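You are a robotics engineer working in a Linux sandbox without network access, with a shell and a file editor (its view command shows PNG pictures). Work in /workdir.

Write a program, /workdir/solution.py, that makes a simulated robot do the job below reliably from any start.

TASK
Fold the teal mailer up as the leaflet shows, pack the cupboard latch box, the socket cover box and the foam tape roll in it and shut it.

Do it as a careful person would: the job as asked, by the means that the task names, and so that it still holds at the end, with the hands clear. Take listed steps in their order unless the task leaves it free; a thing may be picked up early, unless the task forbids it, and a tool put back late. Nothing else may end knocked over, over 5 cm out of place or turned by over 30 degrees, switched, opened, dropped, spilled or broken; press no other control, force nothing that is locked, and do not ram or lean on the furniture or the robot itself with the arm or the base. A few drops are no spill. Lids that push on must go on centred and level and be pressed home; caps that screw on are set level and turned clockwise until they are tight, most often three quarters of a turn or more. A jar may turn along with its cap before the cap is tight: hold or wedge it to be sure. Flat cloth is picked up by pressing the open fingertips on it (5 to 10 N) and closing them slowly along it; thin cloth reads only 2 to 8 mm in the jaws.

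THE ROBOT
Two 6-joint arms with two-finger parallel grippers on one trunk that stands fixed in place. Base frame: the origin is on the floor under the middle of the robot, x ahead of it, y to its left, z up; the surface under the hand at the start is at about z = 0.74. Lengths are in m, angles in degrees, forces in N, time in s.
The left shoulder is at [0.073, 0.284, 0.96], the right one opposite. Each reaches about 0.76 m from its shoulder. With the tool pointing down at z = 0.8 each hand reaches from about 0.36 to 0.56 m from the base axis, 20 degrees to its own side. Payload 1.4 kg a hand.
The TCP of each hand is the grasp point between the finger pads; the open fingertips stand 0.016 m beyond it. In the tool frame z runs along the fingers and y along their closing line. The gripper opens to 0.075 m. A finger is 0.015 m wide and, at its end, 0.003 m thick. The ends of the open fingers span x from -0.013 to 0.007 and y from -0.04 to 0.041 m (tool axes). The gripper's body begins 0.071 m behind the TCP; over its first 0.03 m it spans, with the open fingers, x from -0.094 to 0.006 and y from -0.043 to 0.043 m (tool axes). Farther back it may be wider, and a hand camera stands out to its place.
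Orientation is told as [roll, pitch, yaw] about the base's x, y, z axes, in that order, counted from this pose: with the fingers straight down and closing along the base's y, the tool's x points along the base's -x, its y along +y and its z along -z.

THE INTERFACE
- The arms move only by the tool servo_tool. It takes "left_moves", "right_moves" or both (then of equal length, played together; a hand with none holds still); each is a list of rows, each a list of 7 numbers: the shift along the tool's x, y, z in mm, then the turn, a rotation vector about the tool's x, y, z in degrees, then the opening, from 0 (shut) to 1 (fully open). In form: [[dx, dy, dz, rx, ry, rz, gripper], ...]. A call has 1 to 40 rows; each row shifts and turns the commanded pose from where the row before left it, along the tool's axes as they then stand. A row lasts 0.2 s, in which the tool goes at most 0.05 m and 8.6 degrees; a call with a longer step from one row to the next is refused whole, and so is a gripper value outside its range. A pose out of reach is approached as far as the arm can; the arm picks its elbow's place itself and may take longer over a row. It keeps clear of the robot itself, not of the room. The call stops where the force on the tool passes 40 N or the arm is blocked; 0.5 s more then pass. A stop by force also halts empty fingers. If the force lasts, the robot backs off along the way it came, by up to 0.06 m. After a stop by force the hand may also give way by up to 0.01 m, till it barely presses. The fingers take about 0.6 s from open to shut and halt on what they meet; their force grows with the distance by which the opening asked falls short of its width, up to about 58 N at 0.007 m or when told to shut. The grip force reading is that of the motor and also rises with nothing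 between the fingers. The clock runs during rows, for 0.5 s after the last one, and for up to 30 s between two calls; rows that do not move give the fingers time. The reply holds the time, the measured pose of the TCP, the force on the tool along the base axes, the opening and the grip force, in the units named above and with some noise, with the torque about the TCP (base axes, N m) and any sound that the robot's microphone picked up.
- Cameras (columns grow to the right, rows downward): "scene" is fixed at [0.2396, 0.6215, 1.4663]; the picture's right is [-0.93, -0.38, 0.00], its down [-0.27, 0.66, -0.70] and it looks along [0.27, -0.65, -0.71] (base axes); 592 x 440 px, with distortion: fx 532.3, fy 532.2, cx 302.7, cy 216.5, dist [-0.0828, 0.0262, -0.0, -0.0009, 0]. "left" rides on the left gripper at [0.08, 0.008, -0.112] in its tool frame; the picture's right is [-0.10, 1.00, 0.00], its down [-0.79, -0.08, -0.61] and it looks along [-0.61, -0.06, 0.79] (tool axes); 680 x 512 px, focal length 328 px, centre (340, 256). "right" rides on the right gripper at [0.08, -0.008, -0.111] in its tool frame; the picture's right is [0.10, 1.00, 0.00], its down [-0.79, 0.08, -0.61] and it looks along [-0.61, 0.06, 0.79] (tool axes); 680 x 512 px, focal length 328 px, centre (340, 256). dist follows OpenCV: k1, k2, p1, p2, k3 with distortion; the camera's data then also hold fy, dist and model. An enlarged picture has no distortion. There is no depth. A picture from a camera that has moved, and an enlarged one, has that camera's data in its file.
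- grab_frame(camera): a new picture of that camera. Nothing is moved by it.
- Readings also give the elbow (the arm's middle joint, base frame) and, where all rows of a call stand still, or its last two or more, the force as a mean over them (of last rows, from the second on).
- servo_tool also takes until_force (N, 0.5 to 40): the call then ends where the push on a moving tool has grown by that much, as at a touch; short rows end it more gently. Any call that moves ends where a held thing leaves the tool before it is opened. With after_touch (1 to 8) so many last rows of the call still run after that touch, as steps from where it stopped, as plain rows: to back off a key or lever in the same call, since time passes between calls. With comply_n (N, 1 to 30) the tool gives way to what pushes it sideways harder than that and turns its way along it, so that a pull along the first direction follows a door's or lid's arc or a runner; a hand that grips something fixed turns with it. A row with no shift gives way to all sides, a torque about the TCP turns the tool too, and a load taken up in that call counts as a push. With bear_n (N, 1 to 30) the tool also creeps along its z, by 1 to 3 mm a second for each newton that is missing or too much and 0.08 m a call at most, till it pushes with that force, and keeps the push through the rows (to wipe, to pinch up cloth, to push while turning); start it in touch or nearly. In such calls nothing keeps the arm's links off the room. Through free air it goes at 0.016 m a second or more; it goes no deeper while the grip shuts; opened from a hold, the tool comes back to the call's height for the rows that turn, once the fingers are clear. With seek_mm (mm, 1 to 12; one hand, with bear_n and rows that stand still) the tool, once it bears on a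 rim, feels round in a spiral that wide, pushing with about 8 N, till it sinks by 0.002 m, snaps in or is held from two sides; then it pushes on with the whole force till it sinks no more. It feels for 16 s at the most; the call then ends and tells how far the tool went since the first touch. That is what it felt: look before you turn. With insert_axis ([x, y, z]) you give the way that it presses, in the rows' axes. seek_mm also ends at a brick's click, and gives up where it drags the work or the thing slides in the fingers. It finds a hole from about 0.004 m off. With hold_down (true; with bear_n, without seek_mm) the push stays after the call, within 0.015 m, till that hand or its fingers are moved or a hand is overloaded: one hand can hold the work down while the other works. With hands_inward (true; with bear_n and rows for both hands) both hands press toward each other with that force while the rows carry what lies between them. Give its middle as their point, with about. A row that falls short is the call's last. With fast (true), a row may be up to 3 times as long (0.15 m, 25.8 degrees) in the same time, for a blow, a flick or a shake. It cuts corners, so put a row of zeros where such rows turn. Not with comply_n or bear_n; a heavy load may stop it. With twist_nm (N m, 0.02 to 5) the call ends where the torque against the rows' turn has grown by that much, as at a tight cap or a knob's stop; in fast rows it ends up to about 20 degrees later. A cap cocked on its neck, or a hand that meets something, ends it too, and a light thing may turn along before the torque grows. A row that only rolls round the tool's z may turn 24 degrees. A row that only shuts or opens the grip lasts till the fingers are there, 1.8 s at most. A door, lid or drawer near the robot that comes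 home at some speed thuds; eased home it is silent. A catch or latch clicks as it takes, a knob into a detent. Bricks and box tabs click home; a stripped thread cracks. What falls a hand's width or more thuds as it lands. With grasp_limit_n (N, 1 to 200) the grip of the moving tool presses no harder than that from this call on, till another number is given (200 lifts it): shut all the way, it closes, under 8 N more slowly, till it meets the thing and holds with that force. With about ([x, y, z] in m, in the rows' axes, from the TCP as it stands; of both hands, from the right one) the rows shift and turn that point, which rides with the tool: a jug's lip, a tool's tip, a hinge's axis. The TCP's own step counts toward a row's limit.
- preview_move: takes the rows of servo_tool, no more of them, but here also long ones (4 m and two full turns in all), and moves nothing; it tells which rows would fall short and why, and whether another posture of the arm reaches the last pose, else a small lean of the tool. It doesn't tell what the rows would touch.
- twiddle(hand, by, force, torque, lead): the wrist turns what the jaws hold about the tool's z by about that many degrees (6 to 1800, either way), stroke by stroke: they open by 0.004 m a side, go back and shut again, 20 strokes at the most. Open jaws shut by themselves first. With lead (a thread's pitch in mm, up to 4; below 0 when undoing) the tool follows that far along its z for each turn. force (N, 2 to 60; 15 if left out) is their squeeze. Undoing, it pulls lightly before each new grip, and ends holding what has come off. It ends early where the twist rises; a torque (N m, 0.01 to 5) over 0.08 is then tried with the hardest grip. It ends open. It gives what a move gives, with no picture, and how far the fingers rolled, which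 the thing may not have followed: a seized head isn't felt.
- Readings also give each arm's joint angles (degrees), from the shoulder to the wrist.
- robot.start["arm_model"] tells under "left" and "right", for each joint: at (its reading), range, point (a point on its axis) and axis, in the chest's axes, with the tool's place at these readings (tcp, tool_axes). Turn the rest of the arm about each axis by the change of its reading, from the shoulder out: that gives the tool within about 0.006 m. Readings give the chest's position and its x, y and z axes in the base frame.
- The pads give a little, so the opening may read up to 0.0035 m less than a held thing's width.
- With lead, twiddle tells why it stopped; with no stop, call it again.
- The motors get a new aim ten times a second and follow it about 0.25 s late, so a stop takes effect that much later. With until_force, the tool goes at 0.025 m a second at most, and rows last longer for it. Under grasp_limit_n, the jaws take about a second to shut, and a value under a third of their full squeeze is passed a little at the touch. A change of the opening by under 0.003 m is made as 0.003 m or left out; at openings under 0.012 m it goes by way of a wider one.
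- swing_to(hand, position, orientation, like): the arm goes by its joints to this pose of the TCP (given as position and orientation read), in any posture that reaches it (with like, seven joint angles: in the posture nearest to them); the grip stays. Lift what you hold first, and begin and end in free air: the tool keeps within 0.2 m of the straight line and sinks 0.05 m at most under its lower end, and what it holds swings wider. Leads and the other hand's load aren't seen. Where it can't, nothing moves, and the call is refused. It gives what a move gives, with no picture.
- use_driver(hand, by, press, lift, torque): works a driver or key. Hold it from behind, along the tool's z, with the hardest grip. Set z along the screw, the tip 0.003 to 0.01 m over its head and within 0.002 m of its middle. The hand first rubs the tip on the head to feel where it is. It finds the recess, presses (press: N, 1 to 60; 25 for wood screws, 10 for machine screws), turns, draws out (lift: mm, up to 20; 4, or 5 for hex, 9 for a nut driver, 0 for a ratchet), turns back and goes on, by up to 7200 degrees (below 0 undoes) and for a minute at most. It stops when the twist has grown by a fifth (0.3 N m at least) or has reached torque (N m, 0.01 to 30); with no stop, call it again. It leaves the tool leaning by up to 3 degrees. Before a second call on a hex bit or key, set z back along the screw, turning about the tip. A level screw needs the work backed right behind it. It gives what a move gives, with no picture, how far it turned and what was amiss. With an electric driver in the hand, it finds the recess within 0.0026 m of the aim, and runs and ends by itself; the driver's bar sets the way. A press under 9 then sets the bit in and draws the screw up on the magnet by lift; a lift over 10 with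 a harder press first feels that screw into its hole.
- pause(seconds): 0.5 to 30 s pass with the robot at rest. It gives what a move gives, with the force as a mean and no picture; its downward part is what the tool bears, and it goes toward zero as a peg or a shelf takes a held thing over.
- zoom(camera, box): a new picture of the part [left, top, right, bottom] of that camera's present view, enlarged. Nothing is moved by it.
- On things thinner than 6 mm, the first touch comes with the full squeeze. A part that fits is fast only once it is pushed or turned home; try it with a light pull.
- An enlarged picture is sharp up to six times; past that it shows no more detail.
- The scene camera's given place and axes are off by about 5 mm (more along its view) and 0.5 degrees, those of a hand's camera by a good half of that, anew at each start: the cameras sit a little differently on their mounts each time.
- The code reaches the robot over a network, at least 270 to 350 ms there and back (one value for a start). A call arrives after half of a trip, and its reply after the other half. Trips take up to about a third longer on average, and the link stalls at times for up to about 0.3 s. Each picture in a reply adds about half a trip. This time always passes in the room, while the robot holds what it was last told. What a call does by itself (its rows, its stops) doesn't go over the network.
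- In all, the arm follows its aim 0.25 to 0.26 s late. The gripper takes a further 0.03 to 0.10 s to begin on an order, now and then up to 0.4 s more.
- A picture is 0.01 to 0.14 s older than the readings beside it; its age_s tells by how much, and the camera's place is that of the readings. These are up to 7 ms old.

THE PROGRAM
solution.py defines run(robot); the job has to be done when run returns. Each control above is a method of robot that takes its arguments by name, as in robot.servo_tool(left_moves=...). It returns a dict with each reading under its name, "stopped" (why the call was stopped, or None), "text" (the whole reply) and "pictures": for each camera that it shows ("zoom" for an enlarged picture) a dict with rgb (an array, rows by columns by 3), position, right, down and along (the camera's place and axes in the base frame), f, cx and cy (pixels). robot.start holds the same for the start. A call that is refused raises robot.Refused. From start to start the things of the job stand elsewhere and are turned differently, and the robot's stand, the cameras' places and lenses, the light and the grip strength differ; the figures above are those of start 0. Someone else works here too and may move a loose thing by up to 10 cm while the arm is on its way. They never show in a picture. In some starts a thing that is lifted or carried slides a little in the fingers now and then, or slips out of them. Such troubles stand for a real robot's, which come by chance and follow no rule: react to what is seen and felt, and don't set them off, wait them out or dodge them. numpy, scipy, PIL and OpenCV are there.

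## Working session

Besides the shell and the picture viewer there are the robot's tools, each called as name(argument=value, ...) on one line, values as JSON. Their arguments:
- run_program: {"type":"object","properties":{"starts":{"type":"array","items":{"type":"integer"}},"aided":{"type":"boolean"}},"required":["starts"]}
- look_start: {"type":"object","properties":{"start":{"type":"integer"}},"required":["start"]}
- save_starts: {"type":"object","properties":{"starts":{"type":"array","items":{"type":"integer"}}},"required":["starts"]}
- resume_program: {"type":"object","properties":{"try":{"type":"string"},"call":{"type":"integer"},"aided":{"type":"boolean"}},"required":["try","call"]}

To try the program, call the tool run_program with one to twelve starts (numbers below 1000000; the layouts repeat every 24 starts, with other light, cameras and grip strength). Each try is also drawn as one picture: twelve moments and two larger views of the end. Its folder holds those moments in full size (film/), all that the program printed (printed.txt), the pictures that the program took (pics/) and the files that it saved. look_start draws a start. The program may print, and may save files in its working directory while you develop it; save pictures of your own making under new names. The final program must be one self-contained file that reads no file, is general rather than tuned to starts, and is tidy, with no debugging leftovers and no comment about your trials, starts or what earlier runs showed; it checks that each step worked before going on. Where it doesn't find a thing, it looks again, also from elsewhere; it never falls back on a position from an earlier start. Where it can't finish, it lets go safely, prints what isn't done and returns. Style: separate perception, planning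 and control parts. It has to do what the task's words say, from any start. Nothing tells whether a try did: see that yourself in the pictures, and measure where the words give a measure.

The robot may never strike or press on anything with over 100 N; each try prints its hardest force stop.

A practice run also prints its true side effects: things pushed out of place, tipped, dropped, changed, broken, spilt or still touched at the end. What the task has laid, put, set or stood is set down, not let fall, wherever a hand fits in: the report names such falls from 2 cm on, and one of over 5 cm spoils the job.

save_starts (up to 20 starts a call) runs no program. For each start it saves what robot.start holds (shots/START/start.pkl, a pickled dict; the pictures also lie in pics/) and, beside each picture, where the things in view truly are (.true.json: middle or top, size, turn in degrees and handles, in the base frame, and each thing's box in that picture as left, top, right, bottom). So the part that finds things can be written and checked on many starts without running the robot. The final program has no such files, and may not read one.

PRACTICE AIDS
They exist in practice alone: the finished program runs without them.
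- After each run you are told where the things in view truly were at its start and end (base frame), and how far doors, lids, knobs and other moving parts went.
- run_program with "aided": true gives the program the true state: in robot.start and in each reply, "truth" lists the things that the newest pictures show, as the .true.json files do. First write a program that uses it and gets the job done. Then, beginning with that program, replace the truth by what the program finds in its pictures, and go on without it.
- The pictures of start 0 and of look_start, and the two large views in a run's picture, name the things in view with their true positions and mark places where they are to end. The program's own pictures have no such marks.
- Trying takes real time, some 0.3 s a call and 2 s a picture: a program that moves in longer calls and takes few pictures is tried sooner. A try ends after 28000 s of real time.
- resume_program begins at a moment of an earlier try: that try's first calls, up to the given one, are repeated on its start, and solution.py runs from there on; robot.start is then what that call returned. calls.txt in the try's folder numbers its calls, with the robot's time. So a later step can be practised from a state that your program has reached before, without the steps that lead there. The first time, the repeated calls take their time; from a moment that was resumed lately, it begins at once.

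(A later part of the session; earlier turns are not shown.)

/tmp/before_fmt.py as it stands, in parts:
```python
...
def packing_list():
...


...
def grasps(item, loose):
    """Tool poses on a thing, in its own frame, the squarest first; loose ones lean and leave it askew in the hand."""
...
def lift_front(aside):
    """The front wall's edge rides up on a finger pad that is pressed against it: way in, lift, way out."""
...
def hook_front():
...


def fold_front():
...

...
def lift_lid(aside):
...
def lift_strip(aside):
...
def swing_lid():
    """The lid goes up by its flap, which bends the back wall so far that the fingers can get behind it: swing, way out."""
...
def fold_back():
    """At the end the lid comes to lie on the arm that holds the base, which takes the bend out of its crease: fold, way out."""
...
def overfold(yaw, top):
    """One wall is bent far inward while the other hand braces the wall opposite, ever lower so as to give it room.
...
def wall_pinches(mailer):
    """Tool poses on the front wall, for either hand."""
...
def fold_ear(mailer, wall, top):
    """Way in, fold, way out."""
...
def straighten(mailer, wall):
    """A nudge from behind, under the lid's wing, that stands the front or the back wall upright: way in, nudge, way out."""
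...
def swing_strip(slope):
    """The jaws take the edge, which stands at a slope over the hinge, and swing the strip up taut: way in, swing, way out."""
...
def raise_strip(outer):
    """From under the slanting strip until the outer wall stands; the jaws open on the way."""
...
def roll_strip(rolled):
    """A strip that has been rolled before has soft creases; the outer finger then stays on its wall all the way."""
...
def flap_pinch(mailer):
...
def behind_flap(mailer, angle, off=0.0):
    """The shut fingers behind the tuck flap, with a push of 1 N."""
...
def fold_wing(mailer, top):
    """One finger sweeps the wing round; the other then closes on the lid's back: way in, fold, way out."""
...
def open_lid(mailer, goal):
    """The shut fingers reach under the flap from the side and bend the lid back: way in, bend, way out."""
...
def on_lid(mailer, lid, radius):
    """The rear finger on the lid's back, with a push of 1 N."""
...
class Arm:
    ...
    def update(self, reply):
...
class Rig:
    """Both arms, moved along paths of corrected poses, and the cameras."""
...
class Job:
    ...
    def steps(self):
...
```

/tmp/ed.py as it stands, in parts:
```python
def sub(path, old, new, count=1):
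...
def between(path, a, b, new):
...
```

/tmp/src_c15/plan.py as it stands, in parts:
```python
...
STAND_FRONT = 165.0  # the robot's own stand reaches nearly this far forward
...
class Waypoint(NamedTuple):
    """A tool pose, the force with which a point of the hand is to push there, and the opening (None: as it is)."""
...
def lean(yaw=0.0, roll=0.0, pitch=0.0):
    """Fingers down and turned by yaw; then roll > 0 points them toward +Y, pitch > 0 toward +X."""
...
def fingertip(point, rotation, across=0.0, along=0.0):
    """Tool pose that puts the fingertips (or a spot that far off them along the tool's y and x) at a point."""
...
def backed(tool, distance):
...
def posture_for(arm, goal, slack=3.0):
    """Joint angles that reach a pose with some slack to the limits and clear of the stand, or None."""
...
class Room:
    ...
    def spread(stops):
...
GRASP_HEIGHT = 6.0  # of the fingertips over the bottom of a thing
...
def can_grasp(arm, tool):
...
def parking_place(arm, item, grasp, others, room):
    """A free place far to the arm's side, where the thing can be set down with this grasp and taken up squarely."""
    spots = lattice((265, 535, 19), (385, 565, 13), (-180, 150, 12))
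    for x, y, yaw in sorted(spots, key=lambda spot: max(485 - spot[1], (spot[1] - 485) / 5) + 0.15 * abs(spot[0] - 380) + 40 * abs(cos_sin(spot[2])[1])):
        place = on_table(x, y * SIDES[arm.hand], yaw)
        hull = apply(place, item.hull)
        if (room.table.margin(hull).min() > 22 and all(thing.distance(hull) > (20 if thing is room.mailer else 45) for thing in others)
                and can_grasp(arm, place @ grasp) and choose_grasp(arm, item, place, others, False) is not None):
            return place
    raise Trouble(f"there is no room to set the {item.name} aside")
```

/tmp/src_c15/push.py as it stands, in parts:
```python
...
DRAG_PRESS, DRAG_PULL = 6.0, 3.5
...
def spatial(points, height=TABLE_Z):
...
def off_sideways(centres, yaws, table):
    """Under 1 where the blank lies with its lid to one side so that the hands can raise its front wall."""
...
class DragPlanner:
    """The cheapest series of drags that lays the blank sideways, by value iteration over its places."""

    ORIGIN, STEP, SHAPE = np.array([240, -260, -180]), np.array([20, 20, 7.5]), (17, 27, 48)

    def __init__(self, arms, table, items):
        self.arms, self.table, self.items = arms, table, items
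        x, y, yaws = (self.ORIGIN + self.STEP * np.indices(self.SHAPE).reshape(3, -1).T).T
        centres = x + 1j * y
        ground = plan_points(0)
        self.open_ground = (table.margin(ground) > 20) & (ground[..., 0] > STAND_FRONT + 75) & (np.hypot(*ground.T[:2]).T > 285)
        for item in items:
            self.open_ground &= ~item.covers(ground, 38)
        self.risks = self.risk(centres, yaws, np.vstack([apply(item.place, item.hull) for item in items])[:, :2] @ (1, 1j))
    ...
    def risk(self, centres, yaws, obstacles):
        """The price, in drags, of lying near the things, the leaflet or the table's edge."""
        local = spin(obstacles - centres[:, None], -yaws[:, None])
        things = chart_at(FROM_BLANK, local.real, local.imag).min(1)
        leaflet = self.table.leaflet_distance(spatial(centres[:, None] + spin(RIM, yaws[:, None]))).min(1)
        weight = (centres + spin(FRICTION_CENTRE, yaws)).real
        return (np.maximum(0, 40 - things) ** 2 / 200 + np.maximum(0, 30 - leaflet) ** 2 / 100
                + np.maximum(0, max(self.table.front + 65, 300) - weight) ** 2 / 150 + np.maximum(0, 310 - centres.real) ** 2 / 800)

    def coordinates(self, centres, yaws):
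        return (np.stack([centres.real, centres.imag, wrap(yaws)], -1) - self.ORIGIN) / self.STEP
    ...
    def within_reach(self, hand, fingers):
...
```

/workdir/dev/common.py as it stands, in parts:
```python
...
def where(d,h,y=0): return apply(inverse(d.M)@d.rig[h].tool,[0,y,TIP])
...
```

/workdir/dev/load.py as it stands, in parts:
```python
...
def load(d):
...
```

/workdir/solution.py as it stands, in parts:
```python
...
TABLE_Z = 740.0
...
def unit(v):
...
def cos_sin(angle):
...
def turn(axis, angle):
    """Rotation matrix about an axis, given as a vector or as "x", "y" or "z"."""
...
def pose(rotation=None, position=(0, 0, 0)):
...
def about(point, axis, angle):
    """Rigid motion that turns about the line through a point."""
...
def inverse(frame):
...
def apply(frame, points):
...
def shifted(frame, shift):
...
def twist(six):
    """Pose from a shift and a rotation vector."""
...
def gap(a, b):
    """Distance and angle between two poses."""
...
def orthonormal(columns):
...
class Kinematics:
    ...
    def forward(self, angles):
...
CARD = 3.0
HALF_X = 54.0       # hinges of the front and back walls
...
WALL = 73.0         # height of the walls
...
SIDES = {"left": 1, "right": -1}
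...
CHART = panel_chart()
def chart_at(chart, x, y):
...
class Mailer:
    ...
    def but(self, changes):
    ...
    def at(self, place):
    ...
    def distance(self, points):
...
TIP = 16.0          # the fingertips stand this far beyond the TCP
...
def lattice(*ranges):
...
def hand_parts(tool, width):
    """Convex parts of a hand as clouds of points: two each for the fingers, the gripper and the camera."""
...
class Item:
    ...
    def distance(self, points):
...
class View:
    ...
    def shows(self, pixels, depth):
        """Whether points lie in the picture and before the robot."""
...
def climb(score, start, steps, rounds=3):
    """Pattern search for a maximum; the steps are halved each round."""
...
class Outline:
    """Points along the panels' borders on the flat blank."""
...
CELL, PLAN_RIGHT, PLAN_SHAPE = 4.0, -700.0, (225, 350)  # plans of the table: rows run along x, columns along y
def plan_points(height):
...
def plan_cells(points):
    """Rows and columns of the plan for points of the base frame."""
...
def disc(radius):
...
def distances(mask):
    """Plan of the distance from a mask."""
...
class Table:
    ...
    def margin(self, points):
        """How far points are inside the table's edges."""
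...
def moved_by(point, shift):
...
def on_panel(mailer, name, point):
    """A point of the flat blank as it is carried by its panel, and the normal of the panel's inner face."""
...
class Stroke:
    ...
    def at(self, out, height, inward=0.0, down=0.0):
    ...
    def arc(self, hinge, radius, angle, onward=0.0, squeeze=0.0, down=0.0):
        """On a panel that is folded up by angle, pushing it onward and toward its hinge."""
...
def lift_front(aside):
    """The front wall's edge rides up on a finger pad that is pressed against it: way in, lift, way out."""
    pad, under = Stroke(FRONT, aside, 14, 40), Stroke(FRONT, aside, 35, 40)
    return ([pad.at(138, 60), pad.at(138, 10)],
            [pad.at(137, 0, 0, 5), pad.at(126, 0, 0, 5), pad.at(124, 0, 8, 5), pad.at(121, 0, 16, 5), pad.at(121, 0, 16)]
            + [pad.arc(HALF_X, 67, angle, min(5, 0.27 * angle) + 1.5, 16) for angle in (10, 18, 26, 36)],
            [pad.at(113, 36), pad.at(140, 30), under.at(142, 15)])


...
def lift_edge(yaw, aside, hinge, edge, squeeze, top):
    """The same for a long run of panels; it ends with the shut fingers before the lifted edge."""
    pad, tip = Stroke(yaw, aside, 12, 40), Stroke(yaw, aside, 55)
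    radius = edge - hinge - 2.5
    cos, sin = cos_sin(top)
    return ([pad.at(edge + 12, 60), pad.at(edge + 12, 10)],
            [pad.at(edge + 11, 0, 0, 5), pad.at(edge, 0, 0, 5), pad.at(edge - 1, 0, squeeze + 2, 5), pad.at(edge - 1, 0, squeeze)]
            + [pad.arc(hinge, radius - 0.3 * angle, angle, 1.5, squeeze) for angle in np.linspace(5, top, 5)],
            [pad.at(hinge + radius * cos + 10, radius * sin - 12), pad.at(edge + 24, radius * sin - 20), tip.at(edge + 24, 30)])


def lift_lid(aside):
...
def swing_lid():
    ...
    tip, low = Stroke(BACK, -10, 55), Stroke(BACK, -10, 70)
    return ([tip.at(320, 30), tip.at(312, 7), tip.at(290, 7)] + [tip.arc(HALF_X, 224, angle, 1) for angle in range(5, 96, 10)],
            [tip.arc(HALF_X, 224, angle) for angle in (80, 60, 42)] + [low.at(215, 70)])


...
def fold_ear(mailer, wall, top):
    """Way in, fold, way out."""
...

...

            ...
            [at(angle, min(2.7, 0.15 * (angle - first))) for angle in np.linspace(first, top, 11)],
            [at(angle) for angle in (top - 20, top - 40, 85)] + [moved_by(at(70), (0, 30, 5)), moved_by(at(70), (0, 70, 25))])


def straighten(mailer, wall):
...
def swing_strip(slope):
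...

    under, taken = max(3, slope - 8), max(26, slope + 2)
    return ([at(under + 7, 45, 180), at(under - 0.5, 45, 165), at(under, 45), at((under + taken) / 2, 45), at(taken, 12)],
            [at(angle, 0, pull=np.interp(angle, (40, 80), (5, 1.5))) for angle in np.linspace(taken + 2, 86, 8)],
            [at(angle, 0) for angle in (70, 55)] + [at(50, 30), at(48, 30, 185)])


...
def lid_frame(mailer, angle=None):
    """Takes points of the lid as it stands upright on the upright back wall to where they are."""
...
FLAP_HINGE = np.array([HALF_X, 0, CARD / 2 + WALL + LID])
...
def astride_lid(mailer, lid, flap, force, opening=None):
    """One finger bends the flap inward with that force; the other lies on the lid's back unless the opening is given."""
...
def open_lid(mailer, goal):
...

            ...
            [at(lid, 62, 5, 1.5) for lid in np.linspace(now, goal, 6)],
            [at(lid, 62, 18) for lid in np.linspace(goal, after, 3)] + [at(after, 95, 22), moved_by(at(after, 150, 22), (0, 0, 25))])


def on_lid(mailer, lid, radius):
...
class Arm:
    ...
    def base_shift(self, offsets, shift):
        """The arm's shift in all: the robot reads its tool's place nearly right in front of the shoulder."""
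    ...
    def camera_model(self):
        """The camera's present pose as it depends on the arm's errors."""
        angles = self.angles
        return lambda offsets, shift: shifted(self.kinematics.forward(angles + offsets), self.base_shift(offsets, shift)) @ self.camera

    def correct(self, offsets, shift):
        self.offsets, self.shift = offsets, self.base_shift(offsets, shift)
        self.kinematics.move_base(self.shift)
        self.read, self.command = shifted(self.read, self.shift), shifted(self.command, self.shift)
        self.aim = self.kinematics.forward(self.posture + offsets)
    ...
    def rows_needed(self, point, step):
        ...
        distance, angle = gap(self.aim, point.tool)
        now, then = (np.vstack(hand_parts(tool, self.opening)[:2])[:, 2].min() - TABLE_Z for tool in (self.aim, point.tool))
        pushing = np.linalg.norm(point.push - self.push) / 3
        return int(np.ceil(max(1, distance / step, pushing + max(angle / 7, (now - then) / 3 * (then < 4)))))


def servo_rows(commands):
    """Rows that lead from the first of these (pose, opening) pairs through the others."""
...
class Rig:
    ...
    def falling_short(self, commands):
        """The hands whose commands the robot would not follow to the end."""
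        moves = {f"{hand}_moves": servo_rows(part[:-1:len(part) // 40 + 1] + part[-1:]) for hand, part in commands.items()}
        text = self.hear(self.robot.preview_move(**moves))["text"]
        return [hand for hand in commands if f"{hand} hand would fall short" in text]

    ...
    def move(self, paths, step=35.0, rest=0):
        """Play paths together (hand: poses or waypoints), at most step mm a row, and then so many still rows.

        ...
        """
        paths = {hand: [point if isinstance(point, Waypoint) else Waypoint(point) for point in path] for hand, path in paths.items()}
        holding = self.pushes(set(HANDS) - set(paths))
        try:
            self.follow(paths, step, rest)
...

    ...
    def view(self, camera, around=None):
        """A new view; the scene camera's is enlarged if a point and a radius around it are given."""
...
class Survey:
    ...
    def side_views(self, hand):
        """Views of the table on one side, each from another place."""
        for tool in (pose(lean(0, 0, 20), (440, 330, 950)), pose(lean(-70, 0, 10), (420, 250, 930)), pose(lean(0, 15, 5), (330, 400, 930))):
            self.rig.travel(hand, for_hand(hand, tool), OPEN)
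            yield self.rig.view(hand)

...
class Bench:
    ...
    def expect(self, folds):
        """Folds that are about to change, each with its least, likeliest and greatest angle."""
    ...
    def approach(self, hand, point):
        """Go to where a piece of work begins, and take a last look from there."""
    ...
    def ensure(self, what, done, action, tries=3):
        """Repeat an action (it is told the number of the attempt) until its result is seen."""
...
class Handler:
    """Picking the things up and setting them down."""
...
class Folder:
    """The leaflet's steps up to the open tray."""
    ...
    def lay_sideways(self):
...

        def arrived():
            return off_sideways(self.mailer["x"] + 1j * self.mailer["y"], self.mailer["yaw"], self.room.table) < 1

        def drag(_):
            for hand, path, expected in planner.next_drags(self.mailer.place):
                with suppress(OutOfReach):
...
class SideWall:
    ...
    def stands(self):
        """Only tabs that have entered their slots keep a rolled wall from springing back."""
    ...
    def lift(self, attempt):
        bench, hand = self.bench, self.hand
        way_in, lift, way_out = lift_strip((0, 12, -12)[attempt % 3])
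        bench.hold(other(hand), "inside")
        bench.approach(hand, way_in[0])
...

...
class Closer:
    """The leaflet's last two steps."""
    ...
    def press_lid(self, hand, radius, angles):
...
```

```bash
cd /workdir; cp -r src /tmp/src_prefmt; cat > /tmp/fmt.py <<'EOF'
R={}
def r(f,n,new,count=1): R[(f,n)]=(new.strip('\n'),count)
r('model',122,'''
    axes = np.meshgrid(*(np.linspace(*spread) for spread in ranges), indexing="ij")
    return np.stack(axes, -1).reshape(-1, len(ranges))''')
r('model',129,'''
AROUND_LINK = 36 * np.array([unit(corner) for corner in lattice(*[(-1, 1, 3)] * 3) if np.abs(corner).sum() % 2])''')
r('model',154,'''
        circle, square = np.c_[np.cos(angles), np.sin(angles)], np.array([(1, 1), (-1, 1), (-1, -1), (1, -1)])
        unit_rim = circle if self.round else square''')
r('see',16,'''
    axes = orthonormal([picture["right"], picture["down"], picture["along"]])
    return pose(axes, 1000 * np.array(picture["position"]))''')
r('see',151,'''
        facing = np.abs(heights) > 0.16 * np.linalg.norm(points - eye, axis=1)
        index = np.flatnonzero(sharp & facing & view.shows(pixels, depth))''')
r('see',177,'''
        gains = np.minimum(self.lengths, 2.5) * (self.strength - np.where(self.crease, 0.25, 0.5))
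        return float(gains.sum()) * Outline.SPACING''')
r('see',244,'''
    peaks = [climb(score, start, (10, 10, 4)) for start in sorted(starts, key=score)[-3:]]
    place, _ = max(peaks, key=lambda peak: peak[1])''')
r('see',258,'''
        angles = (mailer[key], guess[key], *np.linspace(*spans[key], 22))
        mailer = max((mailer.but({key: angle}) for angle in angles), key=merit)''')
r('see',311,'''
            corners = (outline @ turn("z", yaw)[:2, :2].T)[:, ::-1] / CELL + half
            cv2.fillPoly(stencil, [np.int32(16 * corners)], 1, shift=4)''')
r('see',347,'''
    doubts = [(0.6, 3, 4, 6, 0.5) if name == "scene" else (0.6, 3, 4, 2.5, 0.25) for name in cameras]
    doubt = np.r_[30, 30, 3, np.repeat(doubts, 3)]''',2)
r('see',351,'''
        parts = values[3:].reshape(-1, 15)
        errors = {name: (part[:6], part[6:9], twist(part[9:])) for name, part in zip(cameras, parts)}''')
r('see',434,'''
        on_blank = apply(inverse(blank.place), plan_points(0))
        from_card = distances(chart_at(CHART, on_blank[..., 0], on_blank[..., 1]) >= 0)''')
r('see',444,'''
        far_part = (x > 540) & (self.right + 50 < y) & (y < self.left - 50)
        foreign = (woody < 0.45) & np.isfinite(plans).any(0) & (from_card > 12) & far_part
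        broad = cv2.morphologyEx(np.uint8(foreign), cv2.MORPH_OPEN, disc(45)) > 0
        self.leaflet = distances(foreign & (distances(broad) < 25))''',2)
r('see',449,'''
        x, y = points[..., 0], points[..., 1]
        return np.minimum(x - self.front, np.minimum(self.left - y, y - self.right))''')
r('plan',100,'''
        detours = [spread([start, *a, *b, *c, end]) for a in leaving for b in middles for c in arriving]
        yield from sorted(detours[1:], key=len)''')
r('plan',145,'''
    found, slants = [], lattice((0, 36, 5), (-20, 20, 5), (-6, 6, 3), (0, 18, 2)) if loose else [(0, 0, 0, 0)]''')
r('plan',147,'''
        for pitch, skew, roll, shift in slants:''')
r('plan',149,'''
                height = GRASP_HEIGHT + abs(roll) / 2 + pitch / 12
                tool = fingertip((-shift, 0, height), turn("z", skew) @ lean(0, roll, pitch))''')
r('plan',162,'''
        body = hand[hand[:, 2] > TABLE_Z + 10]
        if all(thing.distance(body) > 6 for thing in others) and can_grasp(arm, place @ grasp):''')
r('plan',169,'''
    def awkwardness(spot):
        x, y, yaw = spot
        return max(485 - y, (y - 485) / 5) + 0.15 * abs(x - 380) + 40 * abs(cos_sin(yaw)[1])

    for x, y, yaw in sorted(lattice((265, 535, 19), (385, 565, 13), (-180, 150, 12)), key=awkwardness):''',2)
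r('plan',173,'''
        if (room.table.margin(hull).min() > 22
                and all(thing.distance(hull) > (20 if thing is room.mailer else 45) for thing in others)''')
r('moves',34,'''
        inward, downward = squeeze * cos + onward * sin, squeeze * sin - onward * cos + down
        return self.at(hinge + radius * cos, radius * sin, inward, downward)''')
r('moves',44,'''
    return [Waypoint(shifted(over, (0, 62, 25)), opening=0), *map(Waypoint, (over, near, on)),
            Waypoint(on, (0, -3, -20))]''')
r('moves',57,'''
            [pad.at(137, 0, 0, 5), pad.at(126, 0, 0, 5), pad.at(124, 0, 8, 5), pad.at(121, 0, 16, 5),
             pad.at(121, 0, 16)]''')
r('moves',82,'''
            [pad.at(edge + 11, 0, 0, 5), pad.at(edge, 0, 0, 5), pad.at(edge - 1, 0, squeeze + 2, 5),
             pad.at(edge - 1, 0, squeeze)]''')
r('moves',84,'''
            [pad.at(hinge + radius * cos + 10, radius * sin - 12), pad.at(edge + 24, radius * sin - 20),
             tip.at(edge + 24, 30)])''')
r('moves',96,'''
    """The lid goes up by its flap and bends the back wall so far that the fingers get behind it: swing, way out."""''')
r('moves',98,'''
    return ([tip.at(320, 30), tip.at(312, 7), tip.at(290, 7)]
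            + [tip.arc(HALF_X, 224, angle, 1) for angle in range(5, 96, 10)],''')
r('moves',103,'''
    """The lid comes to lie on the arm that holds the base, which takes the bend out of its crease: fold, way out."""''')
r('moves',116,'''
    inward = [(58, angle, min(3.5, 0.07 * (angle - 60))) for angle in (70, 85, 100, 115, 128)]
    braces = [(52, 116, 2.5), (44, 100, 2), (36, 86, 2), (32, 78, 1.5), (32, 70, 0)]
    return [[[tip.at(105, 45)] for tip in (this, that)],
            [[tip.arc(HALF_X, *spot) for spot in inward] for tip in (this, that)],''',2)
r('moves',120,'''
             [that.arc(HALF_X, *spot) for spot in braces]],
            [[this.arc(HALF_X, 58, *spot) for spot in ((130, 1), (110, 0), (90, 0), (70, 0))] + [this.at(105, 45)],
             [that.arc(HALF_X, *spot) for spot in ((32, 70), (44, 60), (58, 60), (58, 60))] + [that.at(105, 45)]]]''',3)
r('moves',127,'''
    spots = {sign: on_panel(mailer, "front", (-96, -28 * sign, CARD / 2))[0] for sign in (1, -1)}
    return [fingertip(spot, lean(90 * sign, 0, 90 - mailer["front"])) for sign, spot in spots.items()]''',2)
r('moves',145,'''
            [at(angle) for angle in (top - 20, top - 40, 85)]
            + [moved_by(at(70), shift) for shift in ((0, 30, 5), (0, 70, 25))])''')
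r('moves',149,'''
    """A nudge from behind, under the lid's wing, stands the front or back wall upright: way in, nudge, way out."""''')
r('moves',155,'''
        tool = fingertip((sign * (HALF_X + off), y, height + lift), rotation)
        return Waypoint(tool, (-sign * push * 48 / height, 0, 0), 0)''')
r('moves',157,'''
    return ([at(clear + 5, 150, 15), at(clear, 80)],
            [at(22, 80, push=1), at(7.5, 80, push=4)],
            [at(32, 80), at(37, 150, 15)])''')
r('moves',167,'''
    """The jaws take the edge, at a slope over the hinge, and swing the strip up taut: way in, swing, way out."""''')
r('moves',175,'''
    return ([at(under + 7, 45, 180), at(under - 0.5, 45, 165), at(under, 45), at((under + taken) / 2, 45),
             at(taken, 12)],''')
r('moves',185,'''
        tool = fingertip(point, turn("x", -tilt) @ lean(0, 0, angle / 6), -opening / 2)
        return Waypoint(tool, force * normal, opening)''')
r('moves',188,'''
    rising = [at(angle) for angle in (30, 40, 50, 60, 70, 80, 88) if angle > first]
    return [at(first, 100, 0), at(first, force=0), *rising]''')
r('moves',203,'''
    push = 130 / (radius + 7) * normal * (0, rolled < 100, 1)
    return Waypoint(fingertip(point, rotation, -opening / 2), push, opening)''')
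r('moves',231,'''
    """A thing held squarely goes in from the side, clear of the lid, and down onto a level: way in, lowering."""''')
r('moves',256,'''
    flap = lid_frame(mailer) @ about(FLAP_HINGE, "y", -mailer["flap"])
    return flap @ fingertip(FLAP_HINGE + (0, 58, 42), lean(90, -55))''')
r('moves',264,'''
    tool = fingertip(point, lean(0, 0, 35), 0, np.interp(angle, (60, 130), (6, 3)))
    return Waypoint(tool, frame[:3, :3] @ (-cos, 0, -sin), 0)''')
r('moves',279,'''
    angles = (*range(0, 151, 15), 160, top)
    return ([moved_by(at(0, off=15), (0, 50, 20)), at(0, off=15)],
            [at(angle, np.interp(angle, (0, 15, 100, 140), (0, 2.5, 2.5, 0))) for angle in angles],''',2)
r('moves',285,'''
    """One finger bends the flap inward with that force; the other lies on the lid's back if no opening is given."""''')
r('moves',292,'''
        back, normal = apply(frame, FLAP_HINGE + (CARD / 2, 0, 0)), frame[:3, 0]
        opening = (back - point) @ normal / (rotation[:, 1] @ normal) + 2
        push = push - normal * np.interp(lid, (10, 30), (0.5, 1.5))
    across = -opening / 2 - np.interp(flap + lid - pitch, (80, 110), (3, 0))
    return Waypoint(fingertip(point, rotation, across, 5), push, opening)''',3)
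r('moves',307,'''
            [at(lid, 62, 18) for lid in np.linspace(goal, after, 3)]
            + [at(after, 95, 22), moved_by(at(after, 150, 22), (0, 0, 25))])''')
r('moves',314,'''
    point = apply(frame, (HALF_X + CARD / 2, -10, CARD / 2 + WALL + radius))
    return Waypoint(fingertip(point, rotation, 32.5, 5), -frame[:3, 0], 65)''')
r('push',53,'''
        off_robot = (ground[..., 0] > STAND_FRONT + 75) & (np.hypot(ground[..., 0], ground[..., 1]) > 285)
        self.open_ground = off_robot & (table.margin(ground) > 20)''')
r('push',56,'''
        obstacles = np.vstack([apply(item.place, item.hull) for item in items])[:, :2] @ (1, 1j)
        self.risks = self.risk(centres, yaws, obstacles)''')
r('push',70,'''
            blurred = gaussian_filter(values.reshape(self.SHAPE), (0.45, 0.45, 0.7), mode=self.EDGES)
            self.values = blurred.ravel()''')
r('push',79,'''
                + np.maximum(0, max(self.table.front + 65, 300) - weight) ** 2 / 150
                + np.maximum(0, 310 - centres.real) ** 2 / 800)''')
r('push',90,'''
        own_side = fingers.imag * SIDES[hand] > -130
        return (np.abs(out - 360) < 120) & own_side & self.open_ground[plan_cells(spatial(fingers))]''')
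r('push',121,'''
                down, up = (Waypoint(tool, (0, 0, -DRAG_PRESS)) for tool in (tools[0], tools[-1]))
                return [*above[:2], tools[0], down, *map(Waypoint, tools, pushes), up, tools[-1], above[2]]''',2)
r('push',131,'''
        arrived = off_sideways(centres, yaws, self.table) < 0.8
        for choice in np.argsort(price + 1.5 * remaining * np.where(arrived, 0.5, 1)):''')
r('push',134,'''
                worth_trying = (hand, finger) not in offered and self.within_reach(hand, finger)
                path = worth_trying and self.path(hand, place, drags[choice])''')
r('ctl',38,'''
        angles = self.angles

        def camera_pose(offsets, shift):
            return shifted(self.kinematics.forward(angles + offsets), self.base_shift(offsets, shift)) @ self.camera

        return camera_pose''',2)
r('ctl',49,'''
        self.command, self.aim, self.posture = self.read, self.tool, self.angles
        self.push, self.adrift = np.zeros(3), True''')
r('ctl',78,'''
        self.posture, self.aim = angles - self.offsets, goal
        self.push, self.opening, self.contact = push, opening, contact''')
r('ctl',91,'''
        now, then = (np.vstack(hand_parts(tool, self.opening)[:2])[:, 2].min() - TABLE_Z
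                     for tool in (self.aim, point.tool))''')
r('ctl',143,'''
        """Give the command on record as an absolute pose, so that the rows, all relative, count from it again."""''')
r('ctl',156,'''
        """The arms as they will be after these paths, played with a share of their pushes, and their commands."""''')
r('ctl',169,'''
        moves = {f"{hand}_moves": servo_rows(part[:-1:len(part) // 40 + 1] + part[-1:])
                 for hand, part in commands.items()}''')
r('ctl',199,'''
        paths = {hand: [point if isinstance(point, Waypoint) else Waypoint(point) for point in path]
                 for hand, path in paths.items()}''')
r('job',54,'''
        for tool in (pose(lean(0, 0, 20), (440, 330, 950)), pose(lean(-70, 0, 10), (420, 250, 930)),
                     pose(lean(0, 15, 5), (330, 400, 930))):''')
r('job',267,'''
                return all(posture_for(self.rig[hand], backed(place @ pinch, off)) is not None for off in (0, 75))''')
r('job',269,'''
            places = [between(self.mailer.place, goal, share) for share in np.linspace(0, 1, 21)]
            return list(takewhile(reachable, places))''')
r('job',288,'''
            carried = [shifted(place @ pinch, (0, 0, 3)) for place in places[::2]]
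            self.rig.move({hand: [*carried, places[-1] @ pinch]}, step=15)''')
r('job',293,'''
        def arrived():
            return np.all(np.less(gap(self.mailer.place, goal), (distance, angle)))

        self.ensure("slide the mailer to its place", arrived, slide, tries=5)''',2)
r('job',598,'''
        def upright():
            return wall in self.overfolded and self.mailer[wall] > 79

        bench.ensure(f"set the {wall} wall upright", upright, bend, tries=4)''')
r('job',711,'''
        """The jaws squeeze and give way under the palm until the tabs find their slots; a last press levels the top."""''')
r('job',730,'''
        bench, hand = self.bench, self.hand
        rolled, outer, standing = self.rolled, self.mailer[self.outer], self.stands()''')
r('job',828,'''
        bench.expect({"lid": (30, 88, 95), "flap": (40, 90, 110), **{f"{side} wing": (40, 92, 110) for side in SIDES}})''')
r('job',835,'''
        """The jaws keep the flap bent sharply inward while they bring the lid down, so it passes the front wall."""''')
r('job',837,'''
        astride = astride_lid(self.mailer, self.mailer["lid"], self.mailer["flap"], 0, 60)
        bench.approach(hand, moved_by(astride, (0, 0, 20)))''')
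r('job',842,'''
        angles = (12, 20, 28, 34, 40, 45, 50, 54, 58, 62)
        path = [astride_lid(mailer, angle, 114, 5.5) for angle in angles if angle > lid]''')
r('job',844,'''
        rear_finger = apply(inverse(lid_frame(mailer, 62)) @ path[-1].tool, (0, path[-1].opening / 2, TIP))
        self.press_lid(hand, rear_finger[2] - WALL - CARD / 2, (64, 68, 73, 78, 84, 90))''',2)
r('job',878,'''
        self.handler = Handler(self.bench, self.survey)
        self.folder, self.closer = Folder(self.bench), Closer(self.bench)''')
for f in {k[0] for k in R}:
    L=open(f'/tmp/src_prefmt/{f}.py').read().split('\n')
    for (ff,n),(new,count) in sorted(R.items(),reverse=True):
        if ff==f: L[n-1:n-1+count]=new.split('\n')
    open(f'/workdir/src/{f}.py','w').write('\n'.join(L))
exec(open('/tmp/ed.py').read())
sub('/workdir/src/push.py','''np.array([20, 20, 7.5]), (17, 27, 48)
''','''np.array([20, 20, 7.5]), (17, 27, 48)
    EDGES = ("nearest", "nearest", "wrap")
''')
EOF
python3 /tmp/fmt.py; python3 dev/build.py final; python3 dev/lint.py; awk 'length>120{print NR": "$0}' solution.py; diff <(cat /tmp/src_prefmt/plan.py) src/plan.py
```

```text
unused run
2695 lines; {100: 246, 110: 120, 120: 0, 125: 0, 130: 0, 135: 0, 140: 0}
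100c100,101
<         yield from sorted([spread([start, *a, *b, *c, end]) for a in leaving for b in middles for c in arriving][1:], key=len)
---
>         detours = [spread([start, *a, *b, *c, end]) for a in leaving for b in middles for c in arriving]
>         yield from sorted(detours[1:], key=len)
145c146
<     found = []
---
>     found, slants = [], lattice((0, 36, 5), (-20, 20, 5), (-6, 6, 3), (0, 18, 2)) if loose else [(0, 0, 0, 0)]
147c148
<         for pitch, skew, roll, shift in lattice((0, 36, 5), (-20, 20, 5), (-6, 6, 3), (0, 18, 2)) if loose else [(0, 0, 0, 0)]:
---
>         for pitch, skew, roll, shift in slants:
149c150,151
<                 tool = fingertip((-shift, 0, GRASP_HEIGHT + abs(roll) / 2 + pitch / 12), turn("z", skew) @ lean(0, roll, pitch))
---
>                 height = GRASP_HEIGHT + abs(roll) / 2 + pitch / 12
>                 tool = fingertip((-shift, 0, height), turn("z", skew) @ lean(0, roll, pitch))
162c164,165
<         if all(thing.distance(hand[hand[:, 2] > TABLE_Z + 10]) > 6 for thing in others) and can_grasp(arm, place @ grasp):
---
>         body = hand[hand[:, 2] > TABLE_Z + 10]
>         if all(thing.distance(body) > 6 for thing in others) and can_grasp(arm, place @ grasp):
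169,170c172,176
<     spots = lattice((265, 535, 19), (385, 565, 13), (-180, 150, 12))
<     for x, y, yaw in sorted(spots, key=lambda spot: max(485 - spot[1], (spot[1] - 485) / 5) + 0.15 * abs(spot[0] - 380) + 40 * abs(cos_sin(spot[2])[1])):
---
>     def awkwardness(spot):
>         x, y, yaw = spot
>         return max(485 - y, (y - 485) / 5) + 0.15 * abs(x - 380) + 40 * abs(cos_sin(yaw)[1])
> 
>     for x, y, yaw in sorted(lattice((265, 535, 19), (385, 565, 13), (-180, 150, 12)), key=awkwardness):
173c179,180
<         if (room.table.margin(hull).min() > 22 and all(thing.distance(hull) > (20 if thing is room.mailer else 45) for thing in others)
---
>         if (room.table.margin(hull).min() > 22
>                 and all(thing.distance(hull) > (20 if thing is room.mailer else 45) for thing in others)
```

```bash
cd /workdir; cat > /tmp/eq.py <<'EOF'
import pickle,glob,os,numpy as np,cv2,io
def ns(d):
    G={'__name__':'sol'}; exec(''.join(open(f'{d}/{n}.py').read() for n in ('geo','model','see','plan','moves','push','ctl','job')),G); return G
A,B=ns('/tmp/src_prefmt'),ns('/workdir/src')
def flat(x):
    if x is None: return [np.nan]
    if isinstance(x,dict): return [v for k in x for v in flat(x[k])]
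    if isinstance(x,(list,tuple)): return [v for y in x for v in flat(y)]
    if hasattr(x,'values') and not isinstance(x,dict): return flat(x.values)
    if isinstance(x,str): return [hash(x)%1000]
    return list(np.asarray(x,float).ravel())
def cmp(name,f):
    a,b=np.array(flat(f(A))),np.array(flat(f(B))); ok=a.shape==b.shape and np.allclose(a,b,equal_nan=True,atol=1e-9); print(name,'ok' if ok else 'DIFFERENT',a.shape,end='; ')
M=lambda G:G['Mailer']([400,3,5]).but({'front':85,'back':80,'lid':12,'flap':55,'left front ear':4})
for e in ['AROUND_LINK','HOLDS','lift_front(-30)','lift_lid(3)','lift_strip(2)','swing_lid()','fold_back()','overfold(90,161)','wall_pinches(m)','fold_ear(m,"front",150)','fold_ear(m,"back",150)','straighten(m,"front")','straighten(m,"back")','swing_strip(9)','raise_strip(38)','roll_strip(3)','roll_strip(100)','flap_pinch(m)','behind_flap(m,77)','fold_wing(m,168)','astride_lid(m,20,114,5.5)','astride_lid(m,20,100,5.5,55)','open_lid(m,-4)','on_lid(m,70,85)','[grasps(i,l) for i in packing_list() for l in (0,1)]','[(i.top,i.hull) for i in packing_list()]','hook_front()','fold_front()']:
    cmp(e,lambda G:eval(e,dict(G,m=M(G))))
d='/workdir/runs/076_start72'; L=pickle.load(open(d+'/log.pkl','rb')); fs=sorted(glob.glob(d+'/pics/*.png'),key=lambda s:int(os.path.basename(s).split('_')[0]))[-len(L['views']):]
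def view(G,i):
    r=L['views'][i]; v=G['View'](dict(r['picture'],rgb=cv2.imread(fs[i])[...,::-1]),r['frame'],r['doubt'],[]); v.robot_depth=np.float32(r['robot_depth']); v.robot_depth[v.robot_depth>9e3]=1e4; return v
def per(G):
    out=[G['camera_frame'](L['views'][3]['picture'])]; blank=G['find_blank']([view(G,0)]); blank=G['Fit']([view(G,0)],blank,G['FLAT_DOUBT']).mailer; out.append(blank)
    shots=[]
    for i in range(0,21,2):
        v=view(G,i); loc=G['locate_camera'](v,blank)
        if loc: shots.append(('scene' if i==0 else 'left' if i<11 else 'right',(lambda v:lambda o,s:G['shifted'](v.frame,s+o[:3]))(v),*loc))
    out.append(G['calibrate'](shots,blank))
    vs=[view(G,i) for i in range(21,28)]; T=G['Table'](vs,blank); out+=[T.front,T.left,T.right,T.leaflet,T.margin(G['plan_points'](0))]
    out+=[G['find_item'](it,vs,1.0) for it in G['packing_list']()]
    for k in (3,10,14,25,38):
        r=L['looks'][k]; vs=[view(G,i) for i in range(r['first'],r['last'])]; f=G['track'](vs,G['Mailer'](r['guess']),r['doubt'],r['spans']); out.append(f and f.mailer)
    out.append(G['place_by_area'](vs,G['Mailer'](r['guess']),True))
    return out
cmp('perception',per)
EOF
python3 /tmp/eq.py; echo
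cat > /tmp/hash_e.py <<'EOF'
import hashlib
_send=Rig.send; H=hashlib.md5()
def send(self,rows,**o):
    H.update(repr([(h,np.round(r,4).tolist()) for h,r in rows.items()]).encode()); return _send(self,rows,**o)
Rig.send=send
def run(robot):
    steps(robot); print('hash',H.hexdigest())
EOF
cp /tmp/hash_e.py dev/eh.py; python3 dev/build.py eh.py; python3 dev/mock.py -q 1 10 | cut -c1-200; mv src /tmp/src_new; cp -r /tmp/src_prefmt src; python3 dev/build.py eh.py; python3 dev/mock.py -q 1 10 | cut -c1-200; rm -r src; mv /tmp/src_new src; python3 dev/build.py final; python3 dev/lint.py
```

```text
AROUND_LINK ok (42,); HOLDS ok (391,); lift_front(-30) ok (322,); lift_lid(3) ok (322,); lift_strip(2) ok (322,); swing_lid() ok (391,); fold_back() ok (276,); overfold(90,161) ok (759,); wall_pinches(m) ok (32,); fold_ear(m,"front",150) ok (414,); fold_ear(m,"back",150) ok (414,); straighten(m,"front") ok (138,); straighten(m,"back") ok (138,); swing_strip(9) ok (391,); raise_strip(38) ok (207,); roll_strip(3) ok (368,); roll_strip(100) ok (253,); flap_pinch(m) ok (16,); behind_flap(m,77) ok (23,); fold_wing(m,168) ok (483,); astride_lid(m,20,114,5.5) ok (23,); astride_lid(m,20,100,5.5,55) ok (23,); open_lid(m,-4) ok (322,); on_lid(m,70,85) ok (23,); [grasps(i,l) for i in packing_list() for l in (0,1)] ok (12736,); [(i.top,i.hull) for i in packing_list()] ok (314,); hook_front() ok (207,); fold_front() ok (368,); perception ok (157802,); 
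start 1
   889.4 DONE
hash a39217b7d405423f21d2b67022b824b6
   
start 10
   911.0 DONE
hash 5af3f816b8d171ff2568e15c492a31fd
   
start 1
   889.4 DONE
hash a39217b7d405423f21d2b67022b824b6
   
start 10
   911.0 DONE
hash 5af3f816b8d171ff2568e15c492a31fd
   
unused run
2695 lines; {100: 246, 110: 120, 120: 0, 125: 0, 130: 0, 135: 0, 140: 0}
```

run_program(starts=[121,125,126,128,129,130,132,133,136,138,141,142])

```text
start 121: the program ran to its end; ended at 1137 s after 743 calls; force stops 1, the hardest at 40 N; side effects: none; picture: runs/077_start121/film.png
truly, at the start (base frame, m): teal mailer middle [0.464, 0.078, 0.741], turned 119.0 degrees; cupboard latch box middle [0.461, 0.419, 0.749], turned -154.0 degrees; teal mailer inside top [0.46, 0.076, 0.743], turned 119.0 degrees; socket cover box middle [0.499, -0.407, 0.748], turned -177.0 degrees; foam tape roll middle [0.606, -0.219, 0.748], turned -149.0 degrees; teal mailer right inner wall middle [0.361, 0.26, 0.741], turned to 0.0 degrees (shut 90.0, open 0.0); teal mailer right wall top middle [0.38, 0.226, 0.741], turned to 0.0 degrees (shut 90.0, open 0.0); teal mailer right outer wall middle [0.4, 0.191, 0.741], turned to -0.0 degrees (shut 90.0, open 0.0); teal mailer right front ear middle [0.485, 0.221, 0.741], turned to -0.0 degrees (shut 90.0, open 0.0); teal mailer right back ear middle [0.33, 0.134, 0.741], turned to 0.0 degrees (shut 90.0, open 0.0)
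truly, at the end (base frame, m): teal mailer middle [0.4, -0.004, 0.741], turned -90.0 degrees; cupboard latch box middle [0.401, -0.006, 0.752], turned 89.0 degrees; socket cover box middle [0.403, -0.002, 0.769], turned -89.0 degrees; foam tape roll middle [0.405, -0.002, 0.786], turned -63.0 degrees; teal mailer right wall top middle [0.401, -0.094, 0.815], turned to 89.4 degrees (shut 90.0, open 0.0); teal mailer left wall top middle [0.399, 0.086, 0.815], turned to 88.6 degrees (shut 90.0, open 0.0); teal mailer right outer wall middle [0.401, -0.097, 0.778], turned to 89.6 degrees (shut 90.0, open 0.0); teal mailer right inner wall middle [0.401, -0.09, 0.779], turned to 90.0 degrees (shut 90.0, open 0.0); teal mailer left front ear middle [0.369, 0.086, 0.777], turned to 90.0 degrees (shut 90.0, open 0.0); teal mailer left outer wall middle [0.399, 0.09, 0.778], turned to 89.7 degrees (shut 90.0, open 0.0); teal mailer right lid wing middle [0.402, -0.081, 0.786], turned to 99.4 degrees (shut 90.0, open 0.0); teal mailer left inner wall middle [0.399, 0.083, 0.779], turned to 90.8 degrees (shut 90.0, open 0.0); teal mailer left lid wing middle [0.401, 0.075, 0.786], turned to 97.9 degrees (shut 90.0, open 0.0); teal mailer lid middle [0.4, -0.004, 0.813], turned to 90.9 degrees (shut 90.0, open 0.0); teal mailer tuck flap middle [0.349, -0.004, 0.778], turned to 88.8 degrees (shut 90.0, open 0.0); teal mailer front wall middle [0.346, -0.004, 0.778], turned to 89.3 degrees (shut 90.0, open 0.0)
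truly, parts that move: teal mailer right inner wall turns from 90 (shut) to 0 (open) degrees: 0 at the start, -0.1 to 106.3 on the way, 90 at the end; teal mailer right wall top turns from 90 (shut) to 0 (open) degrees: 0 at the start, -0.1 to 90.1 on the way, 89.4 at the end; teal mailer right outer wall turns from 90 (shut) to 0 (open) degrees: -0 at the start, -0 to 90.3 on the way, 89.6 at the end; teal mailer right front ear turns from 90 (shut) to 0 (open) degrees: -0 at the start, -24.8 to 164 on the way, 89.5 at the end; teal mailer right back ear turns from 90 (shut) to 0 (open) degrees: 0 at the start, -22.5 to 164 on the way, 89.5 at the end; teal mailer right lid wing turns from 90 (shut) to 0 (open) degrees: 0 at the start, 0 to 168.5 on the way, 99.4 at the end; teal mailer front wall turns from 90 (shut) to 0 (open) degrees: 0 at the start, 0 to 147.2 on the way, 89.3 at the end; teal mailer back wall turns from 90 (shut) to 0 (open) degrees: -0 at the start, -0 to 146.1 on the way, 91 at the end
The mailer is folded, packed and shut.

start 125: the program ran to its end; ended at 1261 s after 813 calls; force stops 2, the hardest at 40 N; side effects: none; picture: runs/077_start125/film.png
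truly, at the start (base frame, m): teal mailer middle [0.453, 0.038, 0.741], turned -126.0 degrees; cupboard latch box middle [0.578, 0.307, 0.749], turned -161.0 degrees; teal mailer inside top [0.457, 0.036, 0.743], turned -126.0 degrees; socket cover box middle [0.436, -0.301, 0.748], turned 58.0 degrees; foam tape roll middle [0.566, -0.317, 0.748], turned -8.0 degrees; teal mailer right inner wall middle [0.33, -0.131, 0.741], turned to 0.0 degrees (shut 90.0, open 0.0); teal mailer right wall top middle [0.353, -0.099, 0.741], turned to 0.0 degrees (shut 90.0, open 0.0); teal mailer right outer wall middle [0.377, -0.067, 0.741], turned to -0.0 degrees (shut 90.0, open 0.0); teal mailer right back ear middle [0.458, -0.107, 0.741], turned to 0.0 degrees (shut 90.0, open 0.0); teal mailer right lid wing middle [0.534, -0.155, 0.741], turned to 0.0 degrees (shut 90.0, open 0.0); teal mailer right front ear middle [0.314, -0.002, 0.741], turned to -0.0 degrees (shut 90.0, open 0.0); teal mailer front wall middle [0.38, 0.091, 0.741], turned to 0.0 degrees (shut 90.0, open 0.0); teal mailer back wall middle [0.527, -0.015, 0.741], turned to -0.0 degrees (shut 90.0, open 0.0); teal mailer left front ear middle [0.448, 0.183, 0.741], turned to -0.0 degrees (shut 90.0, open 0.0); teal mailer lid middle [0.599, -0.068, 0.741], turned to -0.0 degrees (shut 90.0, open 0.0); teal mailer left outer wall middle [0.53, 0.143, 0.741], turned to -0.0 degrees (shut 90.0, open 0.0)
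truly, at the end (base frame, m): teal mailer middle [0.405, -0.006, 0.741], turned -90.0 degrees; cupboard latch box middle [0.405, -0.009, 0.752], turned 89.0 degrees; socket cover box middle [0.408, -0.003, 0.769], turned 89.0 degrees; foam tape roll middle [0.409, -0.005, 0.786], turned 79.0 degrees; teal mailer right wall top middle [0.405, -0.097, 0.815], turned to 89.0 degrees (shut 90.0, open 0.0); teal mailer left wall top middle [0.405, 0.084, 0.814], turned to 91.4 degrees (shut 90.0, open 0.0); teal mailer right front ear middle [0.374, -0.096, 0.777], turned to 89.5 degrees (shut 90.0, open 0.0); teal mailer right outer wall middle [0.405, -0.1, 0.778], turned to 89.6 degrees (shut 90.0, open 0.0); teal mailer right inner wall middle [0.405, -0.093, 0.779], turned to 90.4 degrees (shut 90.0, open 0.0); teal mailer left front ear middle [0.375, 0.084, 0.777], turned to 90.0 degrees (shut 90.0, open 0.0); teal mailer right lid wing middle [0.405, -0.084, 0.788], turned to 99.1 degrees (shut 90.0, open 0.0); teal mailer left outer wall middle [0.405, 0.087, 0.778], turned to 89.7 degrees (shut 90.0, open 0.0); teal mailer left lid wing middle [0.406, 0.072, 0.788], turned to 98.0 degrees (shut 90.0, open 0.0); teal mailer lid middle [0.405, -0.006, 0.815], turned to 88.3 degrees (shut 90.0, open 0.0); teal mailer tuck flap middle [0.353, -0.006, 0.783], turned to 91.4 degrees (shut 90.0, open 0.0); teal mailer front wall middle [0.351, -0.006, 0.778], turned to 89.4 degrees (shut 90.0, open 0.0)
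truly, parts that move: teal mailer right inner wall turns from 90 (shut) to 0 (open) degrees: 0 at the start, -0.2 to 106.8 on the way, 90.4 at the end; teal mailer right wall top turns from 90 (shut) to 0 (open) degrees: 0 at the start, -0.2 to 90.1 on the way, 89 at the end; teal mailer right outer wall turns from 90 (shut) to 0 (open) degrees: -0 at the start, -0 to 90.3 on the way, 89.6 at the end; teal mailer right back ear turns from 90 (shut) to 0 (open) degrees: 0 at the start, -19.9 to 161.7 on the way, 89.5 at the end; teal mailer right lid wing turns from 90 (shut) to 0 (open) degrees: 0 at the start, 0 to 167 on the way, 99.1 at the end; teal mailer right front ear turns from 90 (shut) to 0 (open) degrees: -0 at the start, -24.6 to 164.5 on the way, 89.5 at the end; teal mailer front wall turns from 90 (shut) to 0 (open) degrees: 0 at the start, 0 to 147.2 on the way, 89.4 at the end; teal mailer back wall turns from 90 (shut) to 0 (open) degrees: -0 at the start, -0 to 145.1 on the way, 90.9 at the end
The mailer is folded, packed and shut.

start 126: the program ran to its end; ended at 1191 s after 755 calls; force stops 0; side effects: none; picture: runs/077_start126/film.png
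truly, at the start (base frame, m): teal mailer middle [0.367, -0.043, 0.741], turned -97.0 degrees; cupboard latch box middle [0.329, 0.315, 0.749], turned 162.0 degrees; teal mailer inside top [0.371, -0.043, 0.743], turned -97.0 degrees; socket cover box middle [0.368, -0.39, 0.748], turned -82.0 degrees; foam tape roll middle [0.534, -0.428, 0.748], turned 135.0 degrees; teal mailer left front ear middle [0.292, 0.081, 0.741], turned to -0.0 degrees (shut 90.0, open 0.0); teal mailer front wall middle [0.277, -0.032, 0.741], turned to 0.0 degrees (shut 90.0, open 0.0); teal mailer left outer wall middle [0.382, 0.086, 0.741], turned to -0.0 degrees (shut 90.0, open 0.0); teal mailer right inner wall middle [0.342, -0.25, 0.741], turned to 0.0 degrees (shut 90.0, open 0.0); teal mailer right wall top middle [0.347, -0.212, 0.741], turned to 0.0 degrees (shut 90.0, open 0.0); teal mailer left wall top middle [0.387, 0.126, 0.741], turned to 0.0 degrees (shut 90.0, open 0.0); teal mailer right outer wall middle [0.351, -0.172, 0.741], turned to -0.0 degrees (shut 90.0, open 0.0); teal mailer right front ear middle [0.265, -0.145, 0.741], turned to -0.0 degrees (shut 90.0, open 0.0); teal mailer left inner wall middle [0.392, 0.165, 0.741], turned to 0.0 degrees (shut 90.0, open 0.0); teal mailer right back ear middle [0.442, -0.167, 0.741], turned to 0.0 degrees (shut 90.0, open 0.0); teal mailer left back ear middle [0.469, 0.06, 0.741], turned to 0.0 degrees (shut 90.0, open 0.0)
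truly, at the end (base frame, m): teal mailer middle [0.392, 0.002, 0.741], turned -89.0 degrees; socket cover box middle [0.388, 0.004, 0.769], turned 91.0 degrees; foam tape roll middle [0.388, 0.005, 0.786], turned -134.0 degrees; teal mailer left wall top middle [0.391, 0.092, 0.815], turned to 89.1 degrees (shut 90.0, open 0.0); teal mailer right wall top middle [0.393, -0.089, 0.815], turned to 89.3 degrees (shut 90.0, open 0.0); teal mailer left outer wall middle [0.391, 0.095, 0.778], turned to 89.6 degrees (shut 90.0, open 0.0); teal mailer left front ear middle [0.36, 0.091, 0.777], turned to 90.0 degrees (shut 90.0, open 0.0); teal mailer right front ear middle [0.362, -0.089, 0.777], turned to 89.5 degrees (shut 90.0, open 0.0); teal mailer right outer wall middle [0.393, -0.092, 0.778], turned to 89.6 degrees (shut 90.0, open 0.0); teal mailer right inner wall middle [0.393, -0.085, 0.779], turned to 90.1 degrees (shut 90.0, open 0.0); teal mailer left lid wing middle [0.393, 0.079, 0.786], turned to 99.0 degrees (shut 90.0, open 0.0); teal mailer right lid wing middle [0.395, -0.076, 0.786], turned to 98.7 degrees (shut 90.0, open 0.0); teal mailer right back ear middle [0.422, -0.088, 0.776], turned to 89.5 degrees (shut 90.0, open 0.0); teal mailer lid middle [0.392, 0.002, 0.812], turned to 91.4 degrees (shut 90.0, open 0.0); teal mailer front wall middle [0.337, 0.001, 0.778], turned to 89.5 degrees (shut 90.0, open 0.0); teal mailer tuck flap middle [0.34, 0.001, 0.777], turned to 88.2 degrees (shut 90.0, open 0.0)
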